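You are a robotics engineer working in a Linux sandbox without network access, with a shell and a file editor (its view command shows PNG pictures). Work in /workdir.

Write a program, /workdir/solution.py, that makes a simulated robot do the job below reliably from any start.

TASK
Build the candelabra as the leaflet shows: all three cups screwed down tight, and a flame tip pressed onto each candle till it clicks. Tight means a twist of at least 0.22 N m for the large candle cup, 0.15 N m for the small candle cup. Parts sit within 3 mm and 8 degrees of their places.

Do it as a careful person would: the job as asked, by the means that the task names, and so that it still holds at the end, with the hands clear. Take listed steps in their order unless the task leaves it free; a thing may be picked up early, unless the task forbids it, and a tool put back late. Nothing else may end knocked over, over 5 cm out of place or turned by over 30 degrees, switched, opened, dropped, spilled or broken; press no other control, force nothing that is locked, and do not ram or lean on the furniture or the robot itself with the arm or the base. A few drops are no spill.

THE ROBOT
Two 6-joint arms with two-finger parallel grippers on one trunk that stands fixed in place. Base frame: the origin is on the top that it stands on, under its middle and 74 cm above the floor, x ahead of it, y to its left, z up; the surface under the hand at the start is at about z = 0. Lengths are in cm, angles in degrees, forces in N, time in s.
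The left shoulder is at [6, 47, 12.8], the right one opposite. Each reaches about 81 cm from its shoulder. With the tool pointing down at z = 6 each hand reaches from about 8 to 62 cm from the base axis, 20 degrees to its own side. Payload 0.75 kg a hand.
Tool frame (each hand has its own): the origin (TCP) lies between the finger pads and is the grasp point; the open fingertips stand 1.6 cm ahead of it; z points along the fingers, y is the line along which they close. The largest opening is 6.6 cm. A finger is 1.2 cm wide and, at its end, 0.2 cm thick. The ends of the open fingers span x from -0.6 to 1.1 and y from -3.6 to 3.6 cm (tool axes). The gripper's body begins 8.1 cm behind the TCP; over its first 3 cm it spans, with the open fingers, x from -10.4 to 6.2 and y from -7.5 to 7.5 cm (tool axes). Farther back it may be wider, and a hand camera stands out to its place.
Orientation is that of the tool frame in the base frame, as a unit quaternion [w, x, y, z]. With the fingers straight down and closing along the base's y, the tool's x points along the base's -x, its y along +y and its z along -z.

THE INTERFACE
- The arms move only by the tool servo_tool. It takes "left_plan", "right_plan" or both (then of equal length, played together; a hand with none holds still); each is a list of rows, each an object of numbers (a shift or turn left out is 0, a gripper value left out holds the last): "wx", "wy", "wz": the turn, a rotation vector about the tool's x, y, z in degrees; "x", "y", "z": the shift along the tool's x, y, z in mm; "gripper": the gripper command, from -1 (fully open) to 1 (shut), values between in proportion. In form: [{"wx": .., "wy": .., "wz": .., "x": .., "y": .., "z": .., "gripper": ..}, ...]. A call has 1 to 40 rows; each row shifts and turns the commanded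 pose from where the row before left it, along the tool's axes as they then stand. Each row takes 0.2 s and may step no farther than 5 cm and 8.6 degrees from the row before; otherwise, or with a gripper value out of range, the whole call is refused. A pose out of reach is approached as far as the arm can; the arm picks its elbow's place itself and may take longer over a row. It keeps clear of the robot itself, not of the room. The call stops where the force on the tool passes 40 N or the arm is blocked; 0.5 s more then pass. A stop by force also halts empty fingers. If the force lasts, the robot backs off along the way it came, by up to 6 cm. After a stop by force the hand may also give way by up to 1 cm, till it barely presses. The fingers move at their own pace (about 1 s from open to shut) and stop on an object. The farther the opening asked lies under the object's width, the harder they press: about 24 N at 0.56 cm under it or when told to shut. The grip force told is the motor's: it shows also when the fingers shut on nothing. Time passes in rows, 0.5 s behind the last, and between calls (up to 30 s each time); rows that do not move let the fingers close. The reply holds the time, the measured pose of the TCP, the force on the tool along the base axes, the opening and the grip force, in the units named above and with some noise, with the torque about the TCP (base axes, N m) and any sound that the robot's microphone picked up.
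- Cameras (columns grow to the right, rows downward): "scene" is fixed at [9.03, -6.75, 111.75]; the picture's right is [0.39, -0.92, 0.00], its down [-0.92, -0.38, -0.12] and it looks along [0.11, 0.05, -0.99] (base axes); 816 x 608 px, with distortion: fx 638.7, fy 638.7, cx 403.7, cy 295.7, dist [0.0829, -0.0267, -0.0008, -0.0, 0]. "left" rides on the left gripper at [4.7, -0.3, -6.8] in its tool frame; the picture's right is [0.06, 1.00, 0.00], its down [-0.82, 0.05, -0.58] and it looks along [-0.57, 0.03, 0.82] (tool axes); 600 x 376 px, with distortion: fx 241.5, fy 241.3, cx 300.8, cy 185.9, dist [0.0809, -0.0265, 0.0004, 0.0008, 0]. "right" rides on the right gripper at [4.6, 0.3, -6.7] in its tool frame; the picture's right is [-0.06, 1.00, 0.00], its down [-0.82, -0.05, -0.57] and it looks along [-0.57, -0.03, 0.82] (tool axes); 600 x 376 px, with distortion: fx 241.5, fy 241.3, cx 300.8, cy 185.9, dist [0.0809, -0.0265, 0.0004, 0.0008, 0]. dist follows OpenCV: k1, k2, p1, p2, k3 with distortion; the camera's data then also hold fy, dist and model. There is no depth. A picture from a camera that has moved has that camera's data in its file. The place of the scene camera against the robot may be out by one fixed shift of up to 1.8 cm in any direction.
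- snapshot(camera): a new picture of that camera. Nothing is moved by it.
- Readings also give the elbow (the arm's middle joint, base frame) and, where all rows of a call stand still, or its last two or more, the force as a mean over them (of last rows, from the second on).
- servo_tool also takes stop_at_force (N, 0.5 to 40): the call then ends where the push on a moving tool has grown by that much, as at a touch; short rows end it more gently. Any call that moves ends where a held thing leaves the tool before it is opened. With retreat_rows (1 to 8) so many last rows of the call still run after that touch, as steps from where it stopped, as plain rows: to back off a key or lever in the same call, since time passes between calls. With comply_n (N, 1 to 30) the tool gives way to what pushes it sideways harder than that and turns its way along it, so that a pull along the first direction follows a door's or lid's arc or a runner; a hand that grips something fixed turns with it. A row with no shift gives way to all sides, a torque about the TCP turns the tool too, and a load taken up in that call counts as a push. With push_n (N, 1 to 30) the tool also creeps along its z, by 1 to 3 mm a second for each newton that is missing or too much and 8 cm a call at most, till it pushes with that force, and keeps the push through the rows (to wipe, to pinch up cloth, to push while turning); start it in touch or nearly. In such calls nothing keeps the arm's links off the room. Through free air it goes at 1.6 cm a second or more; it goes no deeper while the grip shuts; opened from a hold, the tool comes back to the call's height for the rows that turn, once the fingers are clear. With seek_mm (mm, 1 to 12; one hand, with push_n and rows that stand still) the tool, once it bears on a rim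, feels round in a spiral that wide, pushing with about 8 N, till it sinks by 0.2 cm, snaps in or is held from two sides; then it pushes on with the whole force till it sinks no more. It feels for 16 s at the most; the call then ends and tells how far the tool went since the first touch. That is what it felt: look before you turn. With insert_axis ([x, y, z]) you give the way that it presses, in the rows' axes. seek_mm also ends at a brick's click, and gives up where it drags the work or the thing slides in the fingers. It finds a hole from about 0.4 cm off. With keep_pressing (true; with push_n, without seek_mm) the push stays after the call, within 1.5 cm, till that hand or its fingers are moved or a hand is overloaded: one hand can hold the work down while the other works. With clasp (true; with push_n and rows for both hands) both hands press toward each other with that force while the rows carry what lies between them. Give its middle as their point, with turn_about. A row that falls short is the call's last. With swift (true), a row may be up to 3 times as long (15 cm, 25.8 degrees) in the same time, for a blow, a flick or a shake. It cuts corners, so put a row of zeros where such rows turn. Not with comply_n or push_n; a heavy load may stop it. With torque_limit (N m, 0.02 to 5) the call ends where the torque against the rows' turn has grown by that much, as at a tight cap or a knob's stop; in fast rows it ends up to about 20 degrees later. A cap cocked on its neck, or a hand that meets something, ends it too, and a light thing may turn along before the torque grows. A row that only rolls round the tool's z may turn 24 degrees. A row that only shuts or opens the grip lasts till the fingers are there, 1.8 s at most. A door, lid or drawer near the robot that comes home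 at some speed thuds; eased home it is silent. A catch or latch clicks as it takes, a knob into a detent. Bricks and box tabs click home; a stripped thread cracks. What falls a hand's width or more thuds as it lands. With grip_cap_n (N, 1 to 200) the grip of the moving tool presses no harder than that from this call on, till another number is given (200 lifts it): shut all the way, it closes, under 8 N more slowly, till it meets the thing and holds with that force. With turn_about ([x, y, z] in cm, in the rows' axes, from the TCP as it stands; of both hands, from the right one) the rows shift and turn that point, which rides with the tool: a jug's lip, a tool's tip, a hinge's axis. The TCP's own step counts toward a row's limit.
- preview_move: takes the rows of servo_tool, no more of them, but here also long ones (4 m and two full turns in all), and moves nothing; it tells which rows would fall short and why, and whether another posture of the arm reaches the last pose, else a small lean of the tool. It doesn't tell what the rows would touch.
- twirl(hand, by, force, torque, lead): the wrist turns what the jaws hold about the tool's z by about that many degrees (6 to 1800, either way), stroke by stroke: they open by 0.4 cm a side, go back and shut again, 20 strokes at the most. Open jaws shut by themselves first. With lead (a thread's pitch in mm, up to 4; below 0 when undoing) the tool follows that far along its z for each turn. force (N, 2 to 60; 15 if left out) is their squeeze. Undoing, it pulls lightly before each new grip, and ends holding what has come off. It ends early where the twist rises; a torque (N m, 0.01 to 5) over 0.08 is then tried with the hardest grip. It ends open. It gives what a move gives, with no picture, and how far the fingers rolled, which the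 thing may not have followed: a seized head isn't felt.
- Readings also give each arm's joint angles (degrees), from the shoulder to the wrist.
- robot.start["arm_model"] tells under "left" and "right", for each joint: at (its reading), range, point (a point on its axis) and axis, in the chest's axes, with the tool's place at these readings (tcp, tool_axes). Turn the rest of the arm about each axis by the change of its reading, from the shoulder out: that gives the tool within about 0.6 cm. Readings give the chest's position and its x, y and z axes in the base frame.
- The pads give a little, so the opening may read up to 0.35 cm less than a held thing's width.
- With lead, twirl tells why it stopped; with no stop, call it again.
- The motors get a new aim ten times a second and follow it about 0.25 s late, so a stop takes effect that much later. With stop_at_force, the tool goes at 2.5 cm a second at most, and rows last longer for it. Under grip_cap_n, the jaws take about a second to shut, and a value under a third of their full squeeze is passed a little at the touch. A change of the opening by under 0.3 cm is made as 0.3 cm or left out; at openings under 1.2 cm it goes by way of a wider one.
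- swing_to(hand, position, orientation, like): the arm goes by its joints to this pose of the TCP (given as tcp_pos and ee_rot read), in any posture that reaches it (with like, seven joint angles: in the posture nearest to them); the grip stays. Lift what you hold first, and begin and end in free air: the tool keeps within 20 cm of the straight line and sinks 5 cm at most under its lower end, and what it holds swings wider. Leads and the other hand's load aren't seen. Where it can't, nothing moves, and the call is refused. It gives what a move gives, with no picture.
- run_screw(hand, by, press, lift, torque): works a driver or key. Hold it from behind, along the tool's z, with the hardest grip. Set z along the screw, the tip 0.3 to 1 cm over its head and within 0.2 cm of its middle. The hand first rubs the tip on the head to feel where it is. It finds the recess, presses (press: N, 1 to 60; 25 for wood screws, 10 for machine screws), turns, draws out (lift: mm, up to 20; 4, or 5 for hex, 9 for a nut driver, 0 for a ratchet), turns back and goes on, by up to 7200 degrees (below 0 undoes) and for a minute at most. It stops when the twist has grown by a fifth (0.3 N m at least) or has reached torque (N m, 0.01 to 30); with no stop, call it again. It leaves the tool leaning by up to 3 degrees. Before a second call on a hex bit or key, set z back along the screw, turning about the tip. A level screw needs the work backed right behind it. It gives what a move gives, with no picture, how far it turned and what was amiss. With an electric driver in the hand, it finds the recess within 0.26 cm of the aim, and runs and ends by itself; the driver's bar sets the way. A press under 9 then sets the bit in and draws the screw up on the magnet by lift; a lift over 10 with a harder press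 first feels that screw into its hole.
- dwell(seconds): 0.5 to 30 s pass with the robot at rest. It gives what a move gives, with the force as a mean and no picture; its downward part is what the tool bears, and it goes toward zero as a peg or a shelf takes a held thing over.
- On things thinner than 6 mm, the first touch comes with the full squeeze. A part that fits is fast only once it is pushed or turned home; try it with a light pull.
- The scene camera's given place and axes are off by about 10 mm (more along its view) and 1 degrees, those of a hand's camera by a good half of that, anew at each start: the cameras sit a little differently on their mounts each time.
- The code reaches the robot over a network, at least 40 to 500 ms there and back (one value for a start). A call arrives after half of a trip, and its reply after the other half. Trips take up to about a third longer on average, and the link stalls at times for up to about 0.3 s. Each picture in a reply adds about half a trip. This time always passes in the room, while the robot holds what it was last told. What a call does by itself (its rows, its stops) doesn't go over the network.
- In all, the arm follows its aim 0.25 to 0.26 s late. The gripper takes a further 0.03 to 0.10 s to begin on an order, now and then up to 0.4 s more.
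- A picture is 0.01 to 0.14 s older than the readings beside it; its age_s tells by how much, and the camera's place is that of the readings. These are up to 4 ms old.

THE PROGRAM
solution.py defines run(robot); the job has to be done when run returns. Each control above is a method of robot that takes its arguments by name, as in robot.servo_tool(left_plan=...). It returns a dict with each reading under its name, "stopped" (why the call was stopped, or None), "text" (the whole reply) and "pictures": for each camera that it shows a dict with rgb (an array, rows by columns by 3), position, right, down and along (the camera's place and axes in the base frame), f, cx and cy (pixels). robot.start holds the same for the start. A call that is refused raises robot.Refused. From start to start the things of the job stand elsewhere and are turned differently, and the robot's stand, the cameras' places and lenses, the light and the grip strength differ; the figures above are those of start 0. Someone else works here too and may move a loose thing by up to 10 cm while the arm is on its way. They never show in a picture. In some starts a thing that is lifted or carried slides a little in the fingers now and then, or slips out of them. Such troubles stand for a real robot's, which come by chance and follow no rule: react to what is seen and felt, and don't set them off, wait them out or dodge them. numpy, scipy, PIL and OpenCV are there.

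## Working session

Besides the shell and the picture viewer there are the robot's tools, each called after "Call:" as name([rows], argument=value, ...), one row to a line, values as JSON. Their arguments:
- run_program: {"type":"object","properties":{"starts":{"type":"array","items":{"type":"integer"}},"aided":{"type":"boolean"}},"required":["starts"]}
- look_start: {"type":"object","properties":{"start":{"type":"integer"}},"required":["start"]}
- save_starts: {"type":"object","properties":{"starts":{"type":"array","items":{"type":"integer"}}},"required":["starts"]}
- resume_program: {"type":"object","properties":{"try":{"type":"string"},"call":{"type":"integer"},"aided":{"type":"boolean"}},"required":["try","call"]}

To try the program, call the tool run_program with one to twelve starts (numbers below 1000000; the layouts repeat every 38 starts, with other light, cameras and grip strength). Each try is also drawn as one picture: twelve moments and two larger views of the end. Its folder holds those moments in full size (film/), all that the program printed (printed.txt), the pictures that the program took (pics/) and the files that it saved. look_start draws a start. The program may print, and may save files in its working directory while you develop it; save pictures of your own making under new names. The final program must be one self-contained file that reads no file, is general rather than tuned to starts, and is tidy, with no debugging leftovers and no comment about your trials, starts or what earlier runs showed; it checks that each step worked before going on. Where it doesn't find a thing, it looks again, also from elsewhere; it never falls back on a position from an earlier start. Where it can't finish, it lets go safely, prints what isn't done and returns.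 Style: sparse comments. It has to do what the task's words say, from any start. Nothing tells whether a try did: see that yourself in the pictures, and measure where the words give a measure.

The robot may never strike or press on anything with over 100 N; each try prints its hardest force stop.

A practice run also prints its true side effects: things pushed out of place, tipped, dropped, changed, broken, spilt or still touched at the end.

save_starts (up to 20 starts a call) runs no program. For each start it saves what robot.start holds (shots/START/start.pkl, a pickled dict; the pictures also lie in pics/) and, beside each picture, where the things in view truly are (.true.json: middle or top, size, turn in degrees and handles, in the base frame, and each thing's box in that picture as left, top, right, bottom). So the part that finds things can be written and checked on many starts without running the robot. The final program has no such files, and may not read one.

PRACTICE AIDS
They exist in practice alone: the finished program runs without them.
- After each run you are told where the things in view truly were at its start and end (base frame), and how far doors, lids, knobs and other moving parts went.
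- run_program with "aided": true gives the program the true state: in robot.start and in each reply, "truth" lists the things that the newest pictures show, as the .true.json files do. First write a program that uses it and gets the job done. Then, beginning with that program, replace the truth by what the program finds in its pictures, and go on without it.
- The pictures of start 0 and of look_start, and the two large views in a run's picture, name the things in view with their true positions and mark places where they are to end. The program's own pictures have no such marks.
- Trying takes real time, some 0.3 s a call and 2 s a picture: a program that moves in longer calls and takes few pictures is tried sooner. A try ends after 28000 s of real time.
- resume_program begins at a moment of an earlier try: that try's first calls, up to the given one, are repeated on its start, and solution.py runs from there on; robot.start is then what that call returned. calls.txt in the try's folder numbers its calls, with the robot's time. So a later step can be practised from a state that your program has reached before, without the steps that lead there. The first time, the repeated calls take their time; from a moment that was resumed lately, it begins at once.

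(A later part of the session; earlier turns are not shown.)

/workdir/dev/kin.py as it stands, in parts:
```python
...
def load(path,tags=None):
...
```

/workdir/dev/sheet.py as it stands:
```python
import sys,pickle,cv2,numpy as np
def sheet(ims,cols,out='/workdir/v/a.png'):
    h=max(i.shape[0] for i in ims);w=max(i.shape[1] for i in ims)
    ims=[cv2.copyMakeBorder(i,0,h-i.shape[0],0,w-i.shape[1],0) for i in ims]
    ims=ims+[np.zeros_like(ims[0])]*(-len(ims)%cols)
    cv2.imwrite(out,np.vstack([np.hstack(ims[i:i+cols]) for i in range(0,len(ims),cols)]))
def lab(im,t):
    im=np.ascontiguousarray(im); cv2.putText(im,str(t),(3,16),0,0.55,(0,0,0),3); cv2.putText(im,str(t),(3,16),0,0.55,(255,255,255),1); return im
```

```bash
cd /workdir; cat src/a_geom.py src/b_shapes.py src/c_parts.py
```

```text
"""Builds the candelabra. Lengths are in cm, angles in degrees, poses are 4x4 matrices."""
import itertools

import cv2
import numpy as np
from numpy.linalg import norm
from scipy import ndimage, optimize
from scipy.spatial import ConvexHull, cKDTree
from scipy.spatial.transform import Rotation

X, Y, Z = np.eye(3)


def unit(v):
    return v / np.maximum(norm(v, axis=-1, keepdims=True), 1e-12)


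def wrap(angle):
    return (angle + 180) % 360 - 180


def bearing(v):
    return np.degrees(np.arctan2(v[1], v[0]))


def between(a, b):
    return np.degrees(np.arccos(np.clip(unit(a) @ unit(b), -1, 1)))


def shift(v):
    T = np.eye(4)
    T[:3, 3] = v
    return T


def turn(v):
    T = np.eye(4)
    T[:3, :3] = cv2.Rodrigues(np.radians(v, dtype=float))[0]
    return T


def motion(v):
    return shift(v[:3]) @ turn(v[3:])


def twist(T):
    return np.r_[T[:3, 3], Rotation.from_matrix(T[:3, :3]).as_rotvec(degrees=True)]


def inv(T):
    out = np.eye(4)
    out[:3, :3] = T[:3, :3].T
    out[:3, 3] = -T[:3, 3] @ T[:3, :3]
    return out


def apply(T, points):
    return points @ T[:3, :3].T + T[:3, 3]


def placed(T, position):
    out = T.copy()
    out[:3, 3] = position
    return out


def aligned(T, axis):
    """T turned about its origin by the least angle that lays its z along axis."""
    return placed(turn(unit(np.cross(T[:3, 2], axis)) * between(T[:3, 2], axis)) @ T, T[:3, 3])


def blend(A, B, t):
    return A @ motion(twist(inv(A) @ B) * t)


def pointing(heading, tilt=0, roll=0):
    """Tool orientation: fingers down, then tilted toward the heading, then rolled."""
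    return turn(Z * heading) @ turn(Y * (180 - tilt)) @ turn(Z * roll)


def corners(*spans):
    return np.array(list(itertools.product(*spans)), float)


def along(a, b, step):
    n = max(1, int(np.ceil(norm(b - a) / step)))
    return a + (b - a) * ((np.arange(n) + 0.5) / n)[:, None]
# ---------------------------------------------------------------- shapes
# edges() gives rows of: point, tangent, outward direction, 1 if on the silhouette.
# A tone weighs log red, green and blue so that the material stands out from the table.

BRASS, IVORY, DARK, STEEL = (0, 120, -120), (-200, 0, 200), (-20, -20, -20), (0, 0, 0)


class Lathe:
    """A body turned about z from an anticlockwise (radius, height) profile."""

    def __init__(self, profile, tone=BRASS):
        self.profile, self.tone = np.array(profile, float), tone
        self.next = np.roll(self.profile, -1, 0)
        self.tangent = unit(self.next - self.profile)
        self.normal = self.tangent[:, ::-1] * [1, -1]
        (_, self.low), (self.radius, self.high) = self.profile.min(0), self.profile.max(0)
        section = np.zeros((int((self.high - self.low) * 100) + 21, int(self.radius * 100) + 11), np.uint8)
        cv2.fillPoly(section, [np.round((self.profile - [0, self.low - 0.1]) * 1600).astype(np.int32)], 1, shift=4)
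        self.section = cv2.erode(section, np.ones((5, 5), np.uint8)) > 0
        rings = np.vstack([self.profile] + [along(a, b, 0.7) for a, b in zip(self.profile, self.next)])
        self.cloud = thinned(np.vstack([ring(r, z, 0.3) for r, z in rings]), 0.45)

    def edges(self, eye, step):
        far, side = np.hypot(eye[0], eye[1]) + 1e-9, np.arctan2(eye[1], eye[0])
        rows = []
        for a, b, t, n, m in zip(self.profile, self.next, self.tangent, self.normal, np.roll(self.normal, 1, 0)):
            if a[0] > 0:
                c, s, _ = ring(1, 0, min(step / a[0], 0.5)).T
                gap = eye[0] * c + eye[1] * s - a[0]
                before, after = (k[0] * gap + k[1] * (eye[2] - a[1]) > 0 for k in (m, n))
                rim = (before != after) & (m[0] * n[1] > m[1] * n[0])
                keep = rim | (before & after & (m @ n < 0.8))
                out, one = unit(m + n), np.ones_like(c)
                rows.append(np.column_stack([a[0] * c, a[0] * s, a[1] * one, -s, c, 0 * one,
                                             out[0] * c, out[0] * s, out[1] * one, rim])[keep])
            graze = (n[0] * a[0] - n[1] * (eye[2] - a[1])) / (n[0] * far) if n[0] > 0.01 else 1
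            if abs(graze) < 1:
                r, z = along(a, b, step).T
                for angle in (side + np.arccos(graze), side - np.arccos(graze)):
                    c, s = np.cos(angle), np.sin(angle)
                    rest = [t[0] * c, t[0] * s, t[1], n[0] * c, n[0] * s, n[1], 1]
                    rows.append(np.column_stack([r * c, r * s, z, np.tile(rest, (len(r), 1))]))
        return np.vstack(rows)

    def hides(self, points, eye):
        d = unit(eye - points)
        a = (d[:, :2] ** 2).sum(1) + 1e-9
        b = (d[:, :2] * points[:, :2]).sum(1)
        root = np.sqrt(np.maximum(b * b - a * ((points[:, :2] ** 2).sum(1) - self.radius ** 2), 0))
        slab = np.sort((np.array([self.low, self.high]) - points[:, 2:]) / (d[:, 2:] + 1e-9), 1)
        first = np.maximum(np.maximum((-b - root) / a, slab[:, 0]), 0.04)
        last = np.minimum(np.minimum((root - b) / a, slab[:, 1]), norm(eye - points, axis=1))
        hit = last > first
        t = np.linspace(first[hit], last[hit], 32).T
        P = points[hit, None] + d[hit, None] * t[..., None]
        hit[hit] = self.section[((P[..., 2] - self.low) * 100 + 10.5).astype(int),
                                (np.hypot(P[..., 0], P[..., 1]) * 100 + 0.5).astype(int)].any(1)
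        return hit


class Hull:
    """A convex body round some points."""

    def __init__(self, points, tone=BRASS):
        self.points, self.tone = np.array(points, float), tone
        hull = ConvexHull(self.points)
        self.planes = np.unique(hull.equations.round(6), axis=0)
        self.creases = []
        for i, j in ((i, j) for i, row in enumerate(hull.neighbors) for j in row if j > i):
            m, n = hull.equations[[i, j], :3]
            if m @ n < 0.99999:
                self.creases.append((*self.points[np.intersect1d(hull.simplices[i], hull.simplices[j])], m, n))
        self.cloud = np.vstack([self.points] + [along(a, b, 1.0) for a, b, _, _ in self.creases])

    def edges(self, eye, step):
        rows = [np.zeros((0, 10))]
        for a, b, m, n in self.creases:
            front = int(m @ (eye - a) > 0) + int(n @ (eye - a) > 0)
            if front == 1 or (front == 2 and m @ n < 0.8):
                P = along(a, b, step)
                rows.append(np.column_stack([P, np.tile([*unit(b - a), *unit(m + n), front == 1], (len(P), 1))]))
        return np.vstack(rows)

    def distance(self, points):
        return (points @ self.planes[:, :3].T + self.planes[:, 3]).max(-1)

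    def hides(self, points, eye, margin=-0.01):
        start = points @ self.planes[:, :3].T + self.planes[:, 3] - margin
        rate = (eye - points) @ self.planes[:, :3].T + 1e-12
        t = -start / rate
        return np.where(rate < 0, t, 0).max(1).clip(0) < np.where(rate > 0, t, 1).min(1).clip(None, 1)


class Tube:
    """A round bar bent along a line of points."""

    def __init__(self, line, radius, tone=BRASS):
        self.line, self.radius, self.tone = np.array(line, float), radius, tone
        self.core = self.spine(0.15)[0]
        self.cloud = np.vstack([self.core[::3] + d * radius for d in (X, -X, Y, -Y, Z, -Z)])

    def spine(self, step):
        runs = [(along(a, b, step), unit(b - a)) for a, b in zip(self.line, self.line[1:])]
        return np.vstack([P for P, _ in runs]), np.vstack([np.tile(t, (len(P), 1)) for P, t in runs])

    def edges(self, eye, step):
        P, t = self.spine(step)
        n = unit(np.cross(t, eye - P))
        return np.vstack([np.column_stack([P + s * n * self.radius, t, s * n, np.ones(len(P))]) for s in (1, -1)])

    def hides(self, points, eye):
        d = unit(eye - points)
        t = d @ self.core.T - (d * points).sum(1, keepdims=True)
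        miss = (self.core ** 2).sum(1) - 2 * points @ self.core.T + (points ** 2).sum(1, keepdims=True) - t * t
        return ((t > 0) & (miss < (self.radius - 0.02) ** 2)).any(1)


def ring(radius, z, step):
    angle = np.linspace(0, 2 * np.pi, max(1, int(np.ceil(2 * np.pi * radius / step))), endpoint=False)
    return np.column_stack([radius * np.cos(angle), radius * np.sin(angle), np.full(len(angle), z)])


def thinned(points, cell):
    return points[np.unique(np.floor(points / cell + 0.5), axis=0, return_index=True)[1]]
# ---------------------------------------------------------------- the parts
# Each stands upright on its origin. A candle arm's origin is the end of its peg, and it reaches along x.

BORE, SOCKET, STUD = 0.43, 1.76, 6.36


def bored(*profile):
    return [(BORE, 0), *profile, (BORE, profile[-1][1])]


def turned(*lathes):
    return [(lathe, np.eye(4)) for lathe in lathes]


def pan(radius, bore):
    return turned(Lathe([(bore, 0), (1.05, 0), (radius, 0.45), (radius, 1.08), (radius - 0.17, 1.08),
                         (radius - 0.17, 0.55), (1.05, 0.38), (bore, 0.38)]))


def cup(radius, neck, bore):
    return turned(Lathe([(bore, 0), (neck, 0), (neck, 1), (radius, 1.2), (radius, 3.1), (radius + 0.15, 3.35),
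                         (radius + 0.15, 3.4), (1.12, 3.4), (1.12, 1.5), (0, 1.5), (0, 1), (bore, 1)]))


SHAPES = {
    'foot': turned(Lathe([(0, 0), (6, 0), (6, 0.6), (5.5, 0.92), (4.75, 1.2), (4.75, 1.42), (1.7, 2.5), (1.7, 3), (0, 3)]),
                   Lathe([(0, 3), (0.39, 3), (0.39, 19.6), (0.3, 19.7), (0, 19.7)], STEEL)),
    'vase': turned(Lathe(bored((1.6, 0), (1.6, 0.4), (0.95, 0.8), (1.72, 1.8), (1.88, 2.5), (1.73, 3.1), (0.92, 4.25),
                               (1.3, 4.5), (1.3, 4.8)))),
    'bead': turned(Lathe(bored((0.9, 0), (1.45, 0.42), (1.6, 1), (1.45, 1.58), (0.9, 2)))),
    'hub': turned(Lathe(bored((2.5, 0), (2.7, 0.2), (2.7, 2.55), (2.5, 2.75))))
    + [(Hull(corners((-0.41, 0.41), (-0.41, 0.41), (2.74, 2.755)), DARK), shift(X * x)) for x in (SOCKET, -SOCKET)],
    'upper column': turned(Lathe(bored((1.1, 0), (1.1, 0.4), (0.75, 0.8), (1.04, 2), (1.05, 3.6), (0.76, 5),
                                       (1.1, 5.3), (1.1, 5.6)))),
    'large pan': pan(2.9, 0.44),
    'arm': turned(Hull(corners((-0.4, 0.4), (-0.4, 0.4), (0, 2.95))),
                  Tube([(0, 0, 2.95), (0.17, 0, 3.5), (0.53, 0, 3.8), (1.32, 0, 4.05), (3.42, 0, 2.99), (4.69, 0, 2.91),
                        (5.89, 0, 3.27), (STUD, 0, 3.9)], 0.38))
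    + [(Lathe([(0, 3.79), (0.46, 3.79), (0.9, 4.2), (0.9, 5.18), (0, 5.18)]), shift(X * STUD)),
       (Lathe([(0, 5.18), (0.29, 5.18), (0.29, 6.63), (0, 6.63)], STEEL), shift(X * STUD))],
    'small pan': pan(2.3, 0.34),
    'large cup': cup(1.65, 1.0, 0.4),
    'small cup': cup(1.35, 0.8, 0.3),
    'candle': turned(Lathe([(0, 0), (1, 0), (1, 6.1), (0, 6.1)], IVORY),
                     Lathe([(0, 6.1), (0.28, 6.1), (0.28, 6.7), (0, 6.7)], DARK)),
    'flame': turned(Lathe([(0, 0), (0.7, 0), (0.7, 1), (0.76, 1.5), (0.5, 2.25), (0.12, 3), (0, 3)])),
}


CLOUDS = {kind: np.vstack([apply(T, shape.cloud) for shape, T in shapes]) for kind, shapes in SHAPES.items()}

# The gripper in tool axes. A finger's y counts from the side of the opening.
FINGER_END = [(0.85, 0, 1.6), (-0.2, 0, 1.6)] + [(x, y, -2.5) for x in (1.68, -1.63) for y in (0.39, 1.75)]
FINGER_ROOT = FINGER_END[2:] + [(x, y, z) for x, z in ((2.9, -4), (2.9, -6.5), (-2.6, -5), (-2.4, -7))
                                for y in (0.45, 2.6)]
FINGERS = [[(Hull(np.array(points) * [1, side, 1], DARK), side) for side in (1, -1)]
           for points in (FINGER_END, FINGER_ROOT)]
BOXES = np.array([[(-2.4, 2.4), (-7.5, 7.5), (-9.4, -6.9)], [(-10.4, -2), (-2.4, 2.4), (-13.6, -8.3)],
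                  [(2, 6.3), (-1.2, 1.2), (-9.5, -6)], [(-3.2, 3.2), (-3.5, 3.5), (-23, -9)]])
HOUSING = turned(*(Hull(corners(*box), DARK) for box in BOXES))
FOREARM = np.array([[(-3.5, 3.5), (-4, 4), (-4, 32)]])
WIDEST = 6.6


def fingers(opening, pieces=FINGERS):
    return [(hull, shift(Y * side * opening / 2)) for piece in pieces for hull, side in piece]
```

```bash
cd /workdir; cat src/d_vision.py src/e_arm.py
```

```text
# ---------------------------------------------------------------- fitting shapes to pictures

FINE = 4


class Var:
    """An uncertain link in a chain of poses: its value, and the spread about where it began."""

    def __init__(self, T=np.eye(4), shift_spread=0.0, turn_spread=0.0):
        self.T = self.prior = T
        self.spread = np.r_[np.ones(3) * shift_spread, np.ones(3) * turn_spread]


def resolve(chain):
    T, links = np.eye(4), []
    for link in chain:
        T = T @ (link.T if isinstance(link, Var) else link)
        if isinstance(link, Var) and link.spread.any():
            links.append((link, T))
    return T, links


class Body:
    """Shapes, each at its offset, at the end of a chain of poses. With a margin it only hides others."""

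    def __init__(self, shapes, chain, margin=None):
        self.shapes, self.chain, self.margin = shapes, chain, margin

    @property
    def pose(self):
        return resolve(self.chain)[0]


class Sight:
    """A picture, the chain that leads to its camera, and the bodies to look for in it."""

    def __init__(self, picture, chain, bodies=()):
        self.chain, self.bodies, self.rgb = chain, list(bodies), picture['rgb']
        self.focal = np.array([picture['f'], picture.get('fy', picture['f'])])
        self.centre = np.array([picture['cx'], picture['cy']])
        self.lens = np.array(picture.get('dist', np.zeros(5)), float)
        self.size = np.array(self.rgb.shape[1::-1])
        self.smooth = cv2.GaussianBlur(self.rgb.astype(np.float32), (0, 0), 0.6)

    @property
    def pose(self):
        return resolve(self.chain)[0]

    def project(self, points, camera=None):
        Q = apply(inv(self.pose if camera is None else camera), points)
        x, y = np.moveaxis(Q[..., :2] / np.maximum(Q[..., 2:], 1e-3), -1, 0)
        r2 = np.minimum(x * x + y * y, 2.6)
        k1, k2, p1, p2, k3 = self.lens
        k = 1 + r2 * (k1 + r2 * (k2 + r2 * k3))
        return np.stack([x * k + 2 * p1 * x * y + p2 * (r2 + 2 * x * x),
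                         y * k + p1 * (r2 + 2 * y * y) + 2 * p2 * x * y], -1) * self.focal + self.centre

    def rays(self, pixels):
        pixels = np.asarray(pixels, float)
        K = np.array([[self.focal[0], 0, self.centre[0]], [0, self.focal[1], self.centre[1]], Z])
        flat = cv2.undistortPointsIter(pixels.reshape(-1, 1, 2), K, self.lens, None, None, (3, 20, 1e-7))
        return unit(np.insert(flat.reshape(pixels.shape), 2, 1, -1)) @ self.pose[:3, :3].T

    def on_plane(self, pixels, height):
        eye, rays = self.pose[:3, 3], self.rays(pixels)
        return eye + rays * (height - eye[2]) / np.minimum(rays[..., 2:], -0.02)

    def inside(self, pixels, border=3):
        return ((pixels > border) & (pixels < self.size - 1 - border)).all(-1)

    def hidden(self, points, bodies):
        eye = self.pose[:3, 3]
        out = np.zeros(len(points), bool)
        for body in bodies:
            T = body.pose
            for shape, offset in body.shapes:
                back = inv(T @ offset)
                extra = () if body.margin is None or not isinstance(shape, Hull) else (body.margin,)
                out[~out] = shape.hides(apply(back, points[~out]), apply(back, eye), *extra)
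        return out

    def outline(self, body, others=None, spacing=2.5):
        """The body's edges that can be seen, in its own frame, each followed by its tone."""
        T, camera = body.pose, self.pose
        rows = []
        for shape, offset in body.shapes:
            eye = apply(inv(T @ offset), camera[:3, 3])
            E = shape.edges(eye, spacing * norm(eye - shape.cloud.mean(0)) / self.focal[0])
            rows.append(np.column_stack([apply(offset, E[:, :3]), E[:, 3:6] @ offset[:3, :3].T,
                                         E[:, 6:9] @ offset[:3, :3].T, E[:, 9], np.tile(shape.tone, (len(E), 1))]))
        E = np.vstack(rows)
        P = apply(T, E[:, :3])
        keep = self.inside(self.project(P, camera)) & ((P - camera[:3, 3]) @ camera[:3, 2] > 1)
        keep[keep] = ~self.hidden(P[keep], self.bodies if others is None else [body, *others])
        return E[keep]

    def trace(self, T, E):
        """Places, pixels, outward normals in the picture, and pixels gained per cm, of edges at pose T."""
        P = apply(T, E[:, :3])
        pixels = self.project(P[:, None] + np.vstack([np.zeros(3), np.eye(3) * 0.01]))
        slope = (pixels[:, 1:] - pixels[:, :1]) * 100
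        tangent, outward = (np.einsum('ni,nij->nj', E[:, k:k + 3] @ T[:3, :3].T, slope) for k in (3, 6))
        normal = unit(tangent[:, ::-1] * [1, -1])
        normal *= np.where((normal * outward).sum(1) < 0, -1, 1)[:, None]
        return P, pixels[:, 0], normal, np.einsum('nij,nj->ni', slope, normal)

    def measure(self, pixels, normal, reach, tones):
        """Offset to the nearest clear edge along each normal, and how far to trust it.

        A wide search takes only edges with the right tone on their inner side.
        """
        t = np.arange(-reach - 1, reach + 1.01, 0.5)
        colour = sample(self.smooth, pixels[:, None] + normal[:, None] * t[:, None], cv2.INTER_CUBIC)
        step, t = norm((colour[:, 2:] - colour[:, :-2]) * [0.7, 0.8, 1.3], axis=2), t[1:-1]
        if reach > FINE:
            level = np.einsum('ntc,nc->nt', np.log(colour.clip(0) + 8), tones)
            step = np.where(tones.any(1, keepdims=True), (level[:, :-2] - level[:, 2:]).clip(0), step / 2)
        peak = np.zeros_like(step)
        peak[:, 1:-1] = (step[:, 1:-1] >= step[:, 2:]) & (step[:, 1:-1] > step[:, :-2])
        i = np.arange(len(step))
        j = (peak * np.minimum(step, 30) * np.exp(-(t / reach) ** 2)).argmax(1).clip(1, len(t) - 2)
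        a, b, c = step[i, j - 1], step[i, j], step[i, j + 1]
        offset = t[j] + 0.25 * (a - c) / np.minimum(a - 2 * b + c, -1e-6) * peak[i, j]
        return offset, ((b - 3) / 10).clip(0, 1) * peak[i, j]


def sample(image, pixels, mode=cv2.INTER_LINEAR):
    pixels = pixels.astype(np.float32)
    return cv2.remap(image, pixels[..., 0], pixels[..., 1], mode, borderMode=cv2.BORDER_REPLICATE)


class Fit:
    """Moves every free link until the bodies' edges lie on the edges in the sights."""

    def __init__(self, sights, reaches=(6, 4, 3, 2, 1.5, 1.5)):
        self.pairs = [(s, b) for s in sights for b in s.bodies if b.margin is None]
        self.columns = {}
        for sight, body in self.pairs:
            for var, _ in resolve(sight.chain)[1] + resolve(body.chain)[1]:
                self.columns.setdefault(var, 6 * len(self.columns))
        self.size = 6 * len(self.columns)
        spread = np.concatenate([var.spread for var in self.columns])
        self.stiffness = np.maximum(spread, 1e-5) ** -2.0
        for k, reach in enumerate(reaches):
            if k % 3 == 0:
                self.edges = [s.outline(b) for s, b in self.pairs]
            self.improve(reach)

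    def lever(self, chain, points, gains):
        J = np.zeros((len(points), self.size))
        for var, T in resolve(chain)[1]:
            k = self.columns.get(var)
            if k is not None:
                J[:, k:k + 3] += gains @ T[:3, :3]
                J[:, k + 3:k + 6] += np.radians(np.cross(points - T[:3, 3], gains) @ T[:3, :3])
        return J

    def improve(self, reach):
        blocks = []
        for (sight, body), E in zip(self.pairs, self.edges):
            if len(E):
                P, pixels, normal, gains = sight.trace(body.pose, E)
                offset, trust = sight.measure(pixels, normal, reach, E[:, 10:])
                worth = np.maximum(E[:, 9], 0.4 * (reach <= FINE))
                J = self.lever(body.chain, P, gains) - self.lever(sight.chain, P, gains)
                used = np.flatnonzero(J.any(0))
                blocks.append((sight, body, J[:, used], used, offset, trust * worth, worth))
        pull = -np.concatenate([twist(inv(var.prior) @ var.T) for var in self.columns]) * self.stiffness
        step = np.zeros(self.size)
        for k in range(4):
            H, g = np.diag(self.stiffness), pull.copy()
            for _, _, J, used, offset, trust, _ in blocks:
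                weight = trust / (1 + ((offset - J @ step[used]) / (0.3 * reach)) ** 2) ** (1 if k else 0.5)
                weight = weight / (0.6 * reach) ** 2
                H[np.ix_(used, used)] += J.T @ (J * weight[:, None])
                g[used] += J.T @ (weight * offset)
            step = np.linalg.solve(H, g)
        for var, k in self.columns.items():
            var.T = var.T @ motion(step[k:k + 6])
        self.information = H
        self.hits = [(s, b, (trust * (abs(offset - J @ step[used]) < 0.7)).sum(), most.sum())
                     for s, b, J, used, offset, trust, most in blocks]

    def score(self, body=None, sight=None):
        """The share of the expected edges that were found."""
        rows = [(h, n) for s, b, h, n in self.hits if body in (None, b) and sight in (None, s)]
        return sum(h for h, _ in rows) / (sum(n for _, n in rows) + 5)

    def doubt(self, chain, other, point):
        """Standard deviations along x, y and z of a point on one chain against another chain."""
        P = np.tile(point, (3, 1))
        J = self.lever(chain, P, np.eye(3)) - self.lever(other, P, np.eye(3))
        return np.sqrt(np.diag(J @ np.linalg.solve(self.information, J.T)))
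# ---------------------------------------------------------------- the arms

AXES = (Z, Y, Y, Z, Y, Z)
LINKS = [shift(v) for v in (0, 0, (6, 0, 30), (0, 0, 30), 0, 0)]
HAND = shift((0, 0, 20))
LIMITS = np.array([[-175, -104, 2, -175, -105, -175], [175, 70, 178, 175, 126, 175]])
FRICTION = np.array([0.35, 0.8, 0.6, 0.4, 0.3, 0.6])


class Trouble(Exception):
    """A step did not work out."""


def forward(q, count=6):
    T = np.eye(4)
    for link, axis, angle in zip(LINKS[:count], AXES, q):
        T = T @ link @ turn(axis * angle)
    return T @ HAND if count == 6 else T


def backward(T):
    """Joint angles, with the wrist bent either way, for a tool pose seen from the shoulder."""
    wrist, upper = T[:3, 3] - 20 * T[:3, 2], np.hypot(6, 30)
    bend = (wrist @ wrist - upper ** 2 - 900) / (60 * upper)
    if abs(bend) > 1:
        return []
    bend, lean = np.arccos(bend), np.arctan2(6, 30)
    rise = np.arctan2(np.hypot(*wrist[:2]), wrist[2]) - np.arctan2(30 * np.sin(bend), upper + 30 * np.cos(bend))
    q = np.array([bearing(wrist), np.degrees(rise - lean), np.degrees(bend + lean)])
    M = forward(q, 3)[:3, :3].T @ T[:3, :3]
    a, b, c = bearing(M[:2, 2]), between(M[:, 2], Z), bearing((-M[2, 0], M[2, 1]))
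    return [np.r_[q, a, b, c], np.r_[q, wrap(a + 180), -b, wrap(c + 180)]]


def nearest(options, q):
    return min(options, key=lambda other: abs(other - q).sum(), default=None)


def sag(q):
    """How far the motors' aim has to lead the joints against the arm's weight."""
    return np.array([0, -0.025 * np.hypot(*forward(q, 4)[:2, 3]), -0.55, 0, 0, 0])


class Link:
    """The line to the robot, with its latest readings."""

    def __init__(self, robot):
        self.robot, self.readings, self.clicks = robot, robot.start, 0

    def call(self, name, **arguments):
        try:
            reply = getattr(self.robot, name)(**arguments)
        except self.robot.Refused as refusal:
            raise Trouble(f'{name} was refused: {refusal}') from refusal
        if 'left_tcp_pos' in reply:
            self.readings = reply
        self.clicks += 'click' in str(reply.get('sound', ''))
        return reply


class Arm:
    """One arm. 'Read' poses are the robot's own; all others are corrected by the calibration."""

    def __init__(self, link, name, side):
        self.link, self.name, self.side = link, name, side
        self.shoulder = shift((6, 47 * side, 12.8))
        self.base = Var(self.shoulder, (0.5, 0.3, 0.1), 0.5)
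        self.offsets = [Var(np.eye(4), 0, 2 * axis) for axis in AXES]
        self.told_mount = inv(self.read) @ told_pose(link.readings['pictures'][name])
        self.mount = Var(self.told_mount, 0.6, 0.3)
        self.correction = np.zeros(6)
        self.held = None
        self.forget_aim()

    @property
    def read(self):
        w, x, y, z = self.link.readings[self.name + '_ee_rot']
        T = shift(self.link.readings[self.name + '_tcp_pos'])
        T[:3, :3] = Rotation.from_quat([x, y, z, w]).as_matrix()
        return T

    @property
    def joints(self):
        mirror = -self.side
        return np.delete(self.link.readings[self.name + '_joint angles'], 2) * [mirror, 1, 1, mirror, 1, mirror]

    @property
    def opening(self):
        return self.link.readings[self.name + '_gripper_width']

    @property
    def pose(self):
        return resolve(self.chain())[0]

    def chain(self, read=None):
        q, links = self.joints, [self.base]
        for link, axis, angle, offset in zip(LINKS, AXES, q, self.offsets):
            links += [link @ turn(axis * angle), offset]
        return links + [HAND @ inv(self.shoulder @ forward(q)) @ (self.read if read is None else read)]

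    def calibration(self):
        return [self.base, self.mount, *self.offsets]

    def adopt_calibration(self):
        self.correction = np.array([twist(offset.T)[3:] @ axis for offset, axis in zip(self.offsets, AXES)])

    def frame(self, q, count=6):
        return self.base.T @ forward(q + self.correction, count)

    def solutions(self, T, margin=4):
        options = [q - self.correction for q in backward(inv(self.base.T) @ T)]
        return [q for q in options if (q > LIMITS[0] + margin).all() and (q < LIMITS[1] - margin).all() and q[2] > 20]

    def forget_aim(self):
        self.aim = self.shoulder @ forward(self.joints + sag(self.joints))

    def play(self, aims, **options):
        """Sends the motors' aim through these read poses. False if the robot stopped short."""
        for k in range(0, len(aims), 40):
            chunk = aims[k:k + 40]
            steps = [twist(inv(A) @ B) * [10, 10, 10, 1, 1, 1] for A, B in zip([self.aim] + chunk, chunk)]
            plan = [dict(zip(('x', 'y', 'z', 'wx', 'wy', 'wz'), map(float, step))) for step in steps]
            if self.link.call('servo_tool', **{self.name + '_plan': plan}, **options)['stopped']:
                self.forget_aim()
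                return False
            self.aim = chunk[-1]
        return True

    def follow(self, path):
        """Moves through joint positions, straight from each to the next."""
        q = self.joints + sag(self.joints)
        tracked = nearest(backward(inv(self.shoulder) @ self.aim), q)
        if tracked is not None and abs(tracked - q).max() < 5:
            q = q + np.clip(tracked - q, -FRICTION, FRICTION)
        self.aim, aims = self.shoulder @ forward(q), []
        for goal in path:
            goal = goal + sag(goal)
            dense = [self.shoulder @ forward(q + (goal - q) * t) for t in np.linspace(0, 1, 9)]
            pace = max(max(norm(d[:3]) / 4, norm(d[3:]) / 7.5) for d in (twist(inv(A) @ B) for A, B in zip(dense, dense[1:])))
            count = int(max(8 * pace, abs(goal - q).max() / 10)) + 1
            shares = np.r_[0.35, np.arange(1, count), count - 0.35, count] / count
            aims += [self.shoulder @ forward(q + (goal - q) * t) for t in shares]
            q = goal
        if not self.play(aims + aims[-1:]):
            raise Trouble('the arm met something on its way')

    def push(self, shift_by, turn_by=np.zeros(3), pace=2.0, **options):
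        """Shifts and turns the aim by so much, in base axes."""
        q = self.joints
        back = (self.shoulder @ forward(q) @ inv(self.frame(q)))[:3, :3]
        goal = placed(turn(back @ turn_by) @ self.aim, self.aim[:3, 3] + back @ shift_by)
        count = int(max(norm(shift_by) / pace, norm(turn_by) / 7)) + 1
        return self.play([blend(self.aim, goal, (k + 1) / count) for k in range(count)], **options)

    def error(self, goal, point=np.zeros(3)):
        """The shift that a point in tool axes still has to make, and the tool's turn, in base axes."""
        now = self.pose
        return apply(goal, point) - apply(now, point), twist(goal @ inv(now))[3:]

    def slide(self, goal, within=0.3, pace=2.0):
        """Goes straight to a pose nearby."""
        for _ in range(4):
            gap, angle = self.error(goal)
            if norm(gap) < within and norm(angle) < 1:
                return
            if not self.push(gap, angle, pace):
                raise Trouble('the hand met something')

    def creep(self, goal, way, distances, point=np.zeros(3), free=0.0, give=0.2):
        """Closes in on goal along a way, in steps that keep a point of the tool on its line.

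        Nearer than free, it stops where the tool falls behind by give. Returns the distance left.
        """
        due = self.error(goal, point)[0] @ way
        for distance in distances:
            gap, angle = self.error(goal, point)
            left = gap @ way
            if due > free:
                due += 0.8 * (left - due)
            elif left - due > give:
                return left
            angle = 0.5 * angle * (norm(angle) > 0.4)
            swing = np.cross(np.radians(angle), self.pose[:3, :3] @ point)
            if not self.push(0.65 * (gap - left * way) + (due - distance) * way - swing, angle, 0.5):
                raise Trouble('the hand met something')
            due = distance
        return self.error(goal, point)[0] @ way

    def grip(self, opening, force=200):
        plan = [{'gripper': float(np.clip(1 - 2 * opening / WIDEST, -1, 1))}]
        self.link.call('servo_tool', **{self.name + '_plan': plan}, grip_cap_n=force)

    def look(self):
        """A new picture, and the chain to the hand as it stood then."""
        picture = self.link.call('snapshot', camera=self.name)['pictures'][self.name]
        hand = self.chain(told_pose(picture) @ inv(self.told_mount)) + [Var(np.eye(4), 0.08, 0.15)]
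        sight = Sight(picture, hand + [self.mount], [Body(fingers(self.opening), hand, 0.06)])
        sight.hand = hand
        return sight

    def body(self, hand=None):
        return Body(fingers(self.opening) + HOUSING, hand or self.chain(), 0.15)

    def cloud(self):
        forearm = np.vstack([ring(4, z, 2.5) for z in np.arange(-4, 33, 2.5)])
        points = np.vstack([apply(T, hull.cloud) for hull, T in self.body().shapes])
        if self.held:
            points = np.vstack([points, apply(self.held.var.T, CLOUDS[self.held.kind])])
        return thinned(np.vstack([apply(self.pose, points), apply(self.frame(self.joints, 3), forearm)]), 0.8)


def told_pose(picture):
    u, _, v = np.linalg.svd(np.column_stack([picture['right'], picture['down'], picture['along']]))
    T = shift(picture['position'])
    T[:3, :3] = u @ v
    return T
```

```bash
cd /workdir; cat src/f_plan.py src/h_bench.py dev/core.py dev/harness.py solution.py
```

```text
# ---------------------------------------------------------------- keeping clear of things

def box_distance(points, boxes):
    beyond = np.maximum(boxes[:, :, 0] - points[:, None], points[:, None] - boxes[:, :, 1])
    return (norm(beyond.clip(0), axis=2) + beyond.max(2).clip(None, 0)).min(initial=99)


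class Space:
    """Tells how much room an arm has among some points, and finds ways through them."""

    def __init__(self, arm, points, opening=None, load=None):
        self.arm, self.points, self.load = arm, points, load
        self.tall = points[points[:, 2] > 8]
        self.fingers = fingers(arm.opening if opening is None else opening)
        self.extremes = np.vstack([apply(T, hull.points) for hull, T in self.fingers + HOUSING])
        if load is not None:
            self.fingers = self.fingers + [(Hull(load[ConvexHull(load).vertices][::3]), np.eye(4))]
            self.extremes = np.vstack([self.extremes, self.fingers[-1][0].points])

    def gaps(self, T):
        """Room round the fingers with their load, and round the gripper's housing."""
        centre = apply(T, -9 * Z)
        near = apply(inv(T), self.points[(abs(self.points - centre) < 20).all(1)])
        front = near[(abs(near) < 10).all(1)]
        heights = apply(T, self.extremes)[:, 2]
        low = self.extremes[:, 2] > -3
        return (min(heights[low].min(), *(hull.distance(front - F[:3, 3]).min(initial=99) for hull, F in self.fingers)),
                min(heights[~low].min(), box_distance(near, BOXES)))

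    def forearm_gap(self, q):
        T = self.arm.frame(q, 3)
        return min(box_distance(apply(inv(T), self.tall), FOREARM), apply(T, 30 * Z)[2] - 4)

    def room(self, q):
        return min(*self.gaps(self.arm.frame(q)), self.forearm_gap(q))

    def open_between(self, a, b, margin, ends):
        """Whether a straight move has the margin; round the ends it may be as tight as they are."""
        sweep = abs(b - a) @ [1.0, 1.0, 0.9, 0.3, 0.4, 0.2] + 1e-6
        t = 0
        while True:
            q = a + (b - a) * min(t, 1)
            need = min(margin, *(tight - 0.2 + 0.05 * norm(q - end) for end, tight in ends))
            spare = self.room(q) - need
            if spare < 0 or t >= 1:
                return spare >= 0
            t += np.clip(spare, 1.0, 4.0) / sweep

    def route(self, goal, margin=2.0):
        """Joint positions that lead to goal."""
        start = self.arm.joints
        ends = [(q, self.room(q)) for q in (start, goal)]

        def leg(a, b):
            stops = [a, *wrist_crossing(a, b), b]
            return stops[1:] if all(self.open_between(p, q, margin, ends) for p, q in zip(stops, stops[1:])) else None

        direct = leg(start, goal)
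        if direct:
            return direct
        dice = np.random.default_rng(0)
        trees = [[(start, [start])], [(goal, [goal])]]
        for attempt in range(500):
            grown, other = trees[attempt % 2], trees[1 - attempt % 2]
            q, trail = grown[dice.integers(len(grown)) if attempt > 20 else 0]
            new = q + (other[0][0] - q) * dice.uniform(0, 0.6) + dice.normal(size=6) * [12, 8, 8, 10, 10, 10]
            new = np.clip(new - np.array([0, 22, 4, 0, 0, 0]) * dice.random(), LIMITS[0] + [0, 0, 25, 5, 5, 5], LIMITS[1] - 8)
            if abs(new[4]) < 12 or self.room(new) < margin or not leg(q, new):
                continue
            grown.append((new, trail + [new]))
            for q, rest in sorted(other, key=lambda node: norm(node[0] - new))[:3]:
                if leg(new, q):
                    stops = (trail + [new] + rest[::-1])[::-1 if attempt % 2 else 1]
                    path, i = [], 0
                    while i < len(stops) - 1:
                        j = next((j for j in range(len(stops) - 1, i + 1, -1) if leg(stops[i], stops[j])), i + 1)
                        path, i = path + wrist_crossing(stops[i], stops[j]) + [stops[j]], j
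                    return path
        raise Trouble(f'the {self.arm.name} arm finds no free way')


def wrist_crossing(a, b):
    """Two stops that take the wrist through straight by its middle joint alone."""
    if a[4] * b[4] >= 0:
        return []
    middle = a + (b - a) * a[4] / (a[4] - b[4])
    return [np.r_[middle[:4], np.sign(q[4]) * 9, middle[5]] for q in (a, b)]


def strain(q):
    """How ill a posture suits fine work: stretched, wrist near straight, or near a joint's end."""
    spare = np.minimum(q - LIMITS[0], LIMITS[1] - q)
    return (max(0, 60 - q[2]) / 20) ** 2 + (max(0, 28 - abs(q[4])) / 8) ** 2 + ((20 - spare).clip(0) ** 2).sum() / 200
# ---------------------------------------------------------------- the bench: what is where

# Where the left hand looks from: x, y, z, heading, tilt. The right hand mirrors it.
SURVEY = [(33, 29, 26, 105, 0), (28, 30, 26, 90, 0), (39, 34, 22, 45, 30), (44, 21, 28, 0, 0), (22, 20, 26, -45, 40),
          (30, 24, 26, -75, 0), (33, 11, 26, -90, 0), (38, 20, 26, -105, 35), (33, 42, 22, -135, 0),
          (42, 54, 22, -120, 0), (28, 21, 26, 165, 15)]
REST = (27, 45, 24, -30, 0)


def pillar(x, y, radius, low, high):
    return np.vstack([ring(radius, z, 1.5) for z in np.arange(low, high, 1.5)]) + [x, y, 0]


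STAND = np.vstack([pillar(0, 0, 4.8, 0.5, 12), pillar(0, 0, 3, 12, 65)]
                  + [pillar(6, y, radius, 1, high) for y in (47, -47) for radius, high in ((11, 2), (7.5, 22))])
UNSEEN = np.vstack([corners(range(8, 48, 2), range(-22, 22, 2), [20]), corners(range(53, 70, 2), range(-40, 40, 2), [10, 18, 26])])


def station(arm, x, y, z, heading, tilt):
    return max(arm.solutions(placed(pointing(heading * arm.side, tilt), (x, y * arm.side, z))), key=lambda q: q[4])
import glob,os,sys
os.environ.setdefault('OPENBLAS_NUM_THREADS','1')
for _f in sorted(glob.glob('/workdir/src/[a-z]_*.py')):
    exec(compile(open(_f).read(),_f,'exec'),globals())
import pickle,time
from sheet import sheet,lab
np.set_printoptions(precision=2,suppress=True,linewidth=220)
def campose(pic):
    u,_,vt=np.linalg.svd(np.column_stack([pic['right'],pic['down'],pic['along']])); T=shift(pic['position']); T[:3,:3]=u@vt; return T
def readpose(st,h):
    q=st[h+'_ee_rot']; T=shift(st[h+'_tcp_pos']); T[:3,:3]=Rotation.from_quat([q[1],q[2],q[3],q[0]]).as_matrix(); return T
COL=[(255,0,0),(0,255,0),(255,0,255),(255,255,0),(0,0,255),(255,255,255)]*9
def overlay(s,bodies=None,k=3,box=None,pad=15,gamma=1,size=None):
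    bodies=[b for b in s.bodies if b.margin is None] if bodies is None else bodies
    U=[s.project(apply(b.pose,s.outline(b,None if b in s.bodies else s.bodies)[:,:3])) for b in bodies]; A=np.vstack(U+[np.zeros((0,2))]); w,h=s.size
    if box is None and not len(A): box=(0,0,w,h)
    x0,y0,x1,y1=box or (int(max(0,A[:,0].min()-pad)),int(max(0,A[:,1].min()-pad)),int(min(w,A[:,0].max()+pad)),int(min(h,A[:,1].max()+pad)))
    if size: k=size/max(x1-x0,y1-y0)
    im=cv2.resize((255*(s.rgb[y0:y1,x0:x1,::-1]/255.)**gamma).astype(np.uint8),None,fx=k,fy=k,interpolation=cv2.INTER_CUBIC)
    for u,c in zip(U,COL):
        for x,y in ((u-[x0,y0]+.5)*k-.5): cv2.circle(im,(int(round(x)),int(round(y))),1 if k>2.2 else 0,c,-1)
    return im
KIND={'candelabra foot':'foot','vase column':'vase','column bead':'bead','arm hub':'hub','upper column':'upper column','large drip pan':'large pan','small drip pan':'small pan','battery candle':'candle','large candle cup':'large cup','small candle cup':'small cup','flame tip':'flame','candle arm':'arm'}
import sys; sys.path.insert(0,'/workdir/dev')
from core import *
import core,traceback
LOG=[]; STATE=dict(truth=None,n=0,t0=time.process_time())
_call=Link.call
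def call(self,name,**k):
    r=_call(self,name,**k); STATE['n']+=1
    if r.get('truth'): STATE['truth']=r['truth']
    if r['stopped']: print(f"#{STATE['n']} STOP {name}:",r['stopped'])
    for key in r:
        if 'sound' in key or 'heard' in key: print(f"#{STATE['n']} SOUND",key,r[key])
    if name=='snapshot': LOG.append(dict(n=STATE['n'],cam=k['camera'],pic=r['pictures'][k['camera']],state={a:b for a,b in self.readings.items() if a not in('pictures','text','truth')},truth=r.get('truth')))
    return r
Link.call=call
def save(robot): pickle.dump(dict(start=robot.start,log=LOG),open('log.pkl','wb'))
import sys; sys.path.insert(0,'/workdir/dev')
from harness import *
def run(robot):
    link=Link(robot); arms=[Arm(link,'left',1),Arm(link,'right',-1)]
    def go(a,q):
        o=arms[1-arms.index(a)]; t=time.process_time()
        path=Space(a,np.vstack([STAND,UNSEEN,o.cloud()])).route(q); a.follow(path)
        print(a.name,len(path),round(time.process_time()-t,2),a.joints-q)
    try:
        for a in arms: a.follow([a.joints-[0,9,0,0,0,0]])
        go(arms[1],station(arms[1],*REST))
        for a in arms:
            for v in SURVEY: go(a,station(a,*v)); a.look()
            go(a,station(a,*REST))
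        a=arms[1]
        for k in range(4):
            link.call('dwell',seconds=.5); s=a.look(); print(a.read[:3,3],told_pose(LOG[-1]['pic'])[:3,3])
    except Trouble as e: print('TROUBLE',e)
    save(robot)
```

```bash
cd /workdir; cat dev/sheet.py; cat > dev/t12.py <<'EOF'
import sys; sys.path.insert(0,'/workdir/dev')
from core import *
d=pickle.load(open(sys.argv[1]+'/log.pkl','rb'))
ims=[e['pic']['rgb'][...,::-1] for e in d['log'][:22]]
ims=[cv2.resize(i,None,fx=.62,fy=.62,interpolation=cv2.INTER_AREA) for i in ims]
while len(ims)%5: ims.append(ims[0]*0)
cv2.imwrite('/workdir/v/a.png',np.vstack([np.hstack(ims[i:i+5]) for i in range(0,len(ims),5)]))
for t in d['start']['truth']: print(t['name'],t['centre'],t['size'],t['yaw'],t.get('tilt'))
print(d['start']['pictures']['scene'].keys())
EOF
python dev/t12.py runs/012_start18; ls start0/pics
```

```text
import sys,pickle,cv2,numpy as np
def sheet(ims,cols,out='/workdir/v/a.png'):
    h=max(i.shape[0] for i in ims);w=max(i.shape[1] for i in ims)
    ims=[cv2.copyMakeBorder(i,0,h-i.shape[0],0,w-i.shape[1],0) for i in ims]
    ims=ims+[np.zeros_like(ims[0])]*(-len(ims)%cols)
    cv2.imwrite(out,np.vstack([np.hstack(ims[i:i+cols]) for i in range(0,len(ims),cols)]))
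def lab(im,t):
    im=np.ascontiguousarray(im); cv2.putText(im,str(t),(3,16),0,0.55,(0,0,0),3); cv2.putText(im,str(t),(3,16),0,0.55,(255,255,255),1); return im
candelabra foot [28.2, -1.6, 9.9] [12.0, 12.0, 19.7] 121.0 0
vase column [46.0, 10.9, 2.4] [3.8, 3.8, 4.8] 178.0 0
column bead [10.2, -11.8, 1.0] [3.2, 3.2, 2.0] -161.0 0
arm hub [23.5, 30.1, 1.4] [5.4, 5.4, 2.8] 133.0 0
upper column [52.5, -32.0, 2.8] [2.2, 2.2, 5.6] 100.0 0
large drip pan [35.1, -26.0, 2.6] [5.8, 5.8, 1.1] -90.0 0
candle arm [10.2, 28.3, 0.7] [7.7, 1.8, 6.6] -51.0 90
small drip pan [35.1, -34.5, 2.6] [4.6, 4.6, 1.1] -90.0 0
candle arm [35.8, 15.7, 2.7] [7.7, 1.8, 6.6] 150.0 72
small drip pan [35.1, -17.5, 2.6] [4.6, 4.6, 1.1] -90.0 0
battery candle [39.0, -44.3, 3.4] [2.0, 2.0, 6.8] -51.0 0
battery candle [49.5, -38.3, 3.4] [2.0, 2.0, 6.8] -158.0 0
battery candle [14.3, -27.3, 3.4] [2.0, 2.0, 6.8] 142.0 0
large candle cup [17.1, 12.6, 1.7] [3.5, 3.5, 3.4] -109.0 0
small candle cup [18.1, -19.3, 1.7] [2.9, 2.9, 3.4] -80.0 0
small candle cup [21.5, -45.1, 1.7] [2.9, 2.9, 3.4] 165.0 0
dict_keys(['position', 'right', 'down', 'along', 'f', 'cx', 'cy', 'fy', 'dist', 'model', 'age_s', 'rgb'])
000_left.json
000_left.png
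000_right.json
000_right.png
000_scene.json
000_scene.png
```

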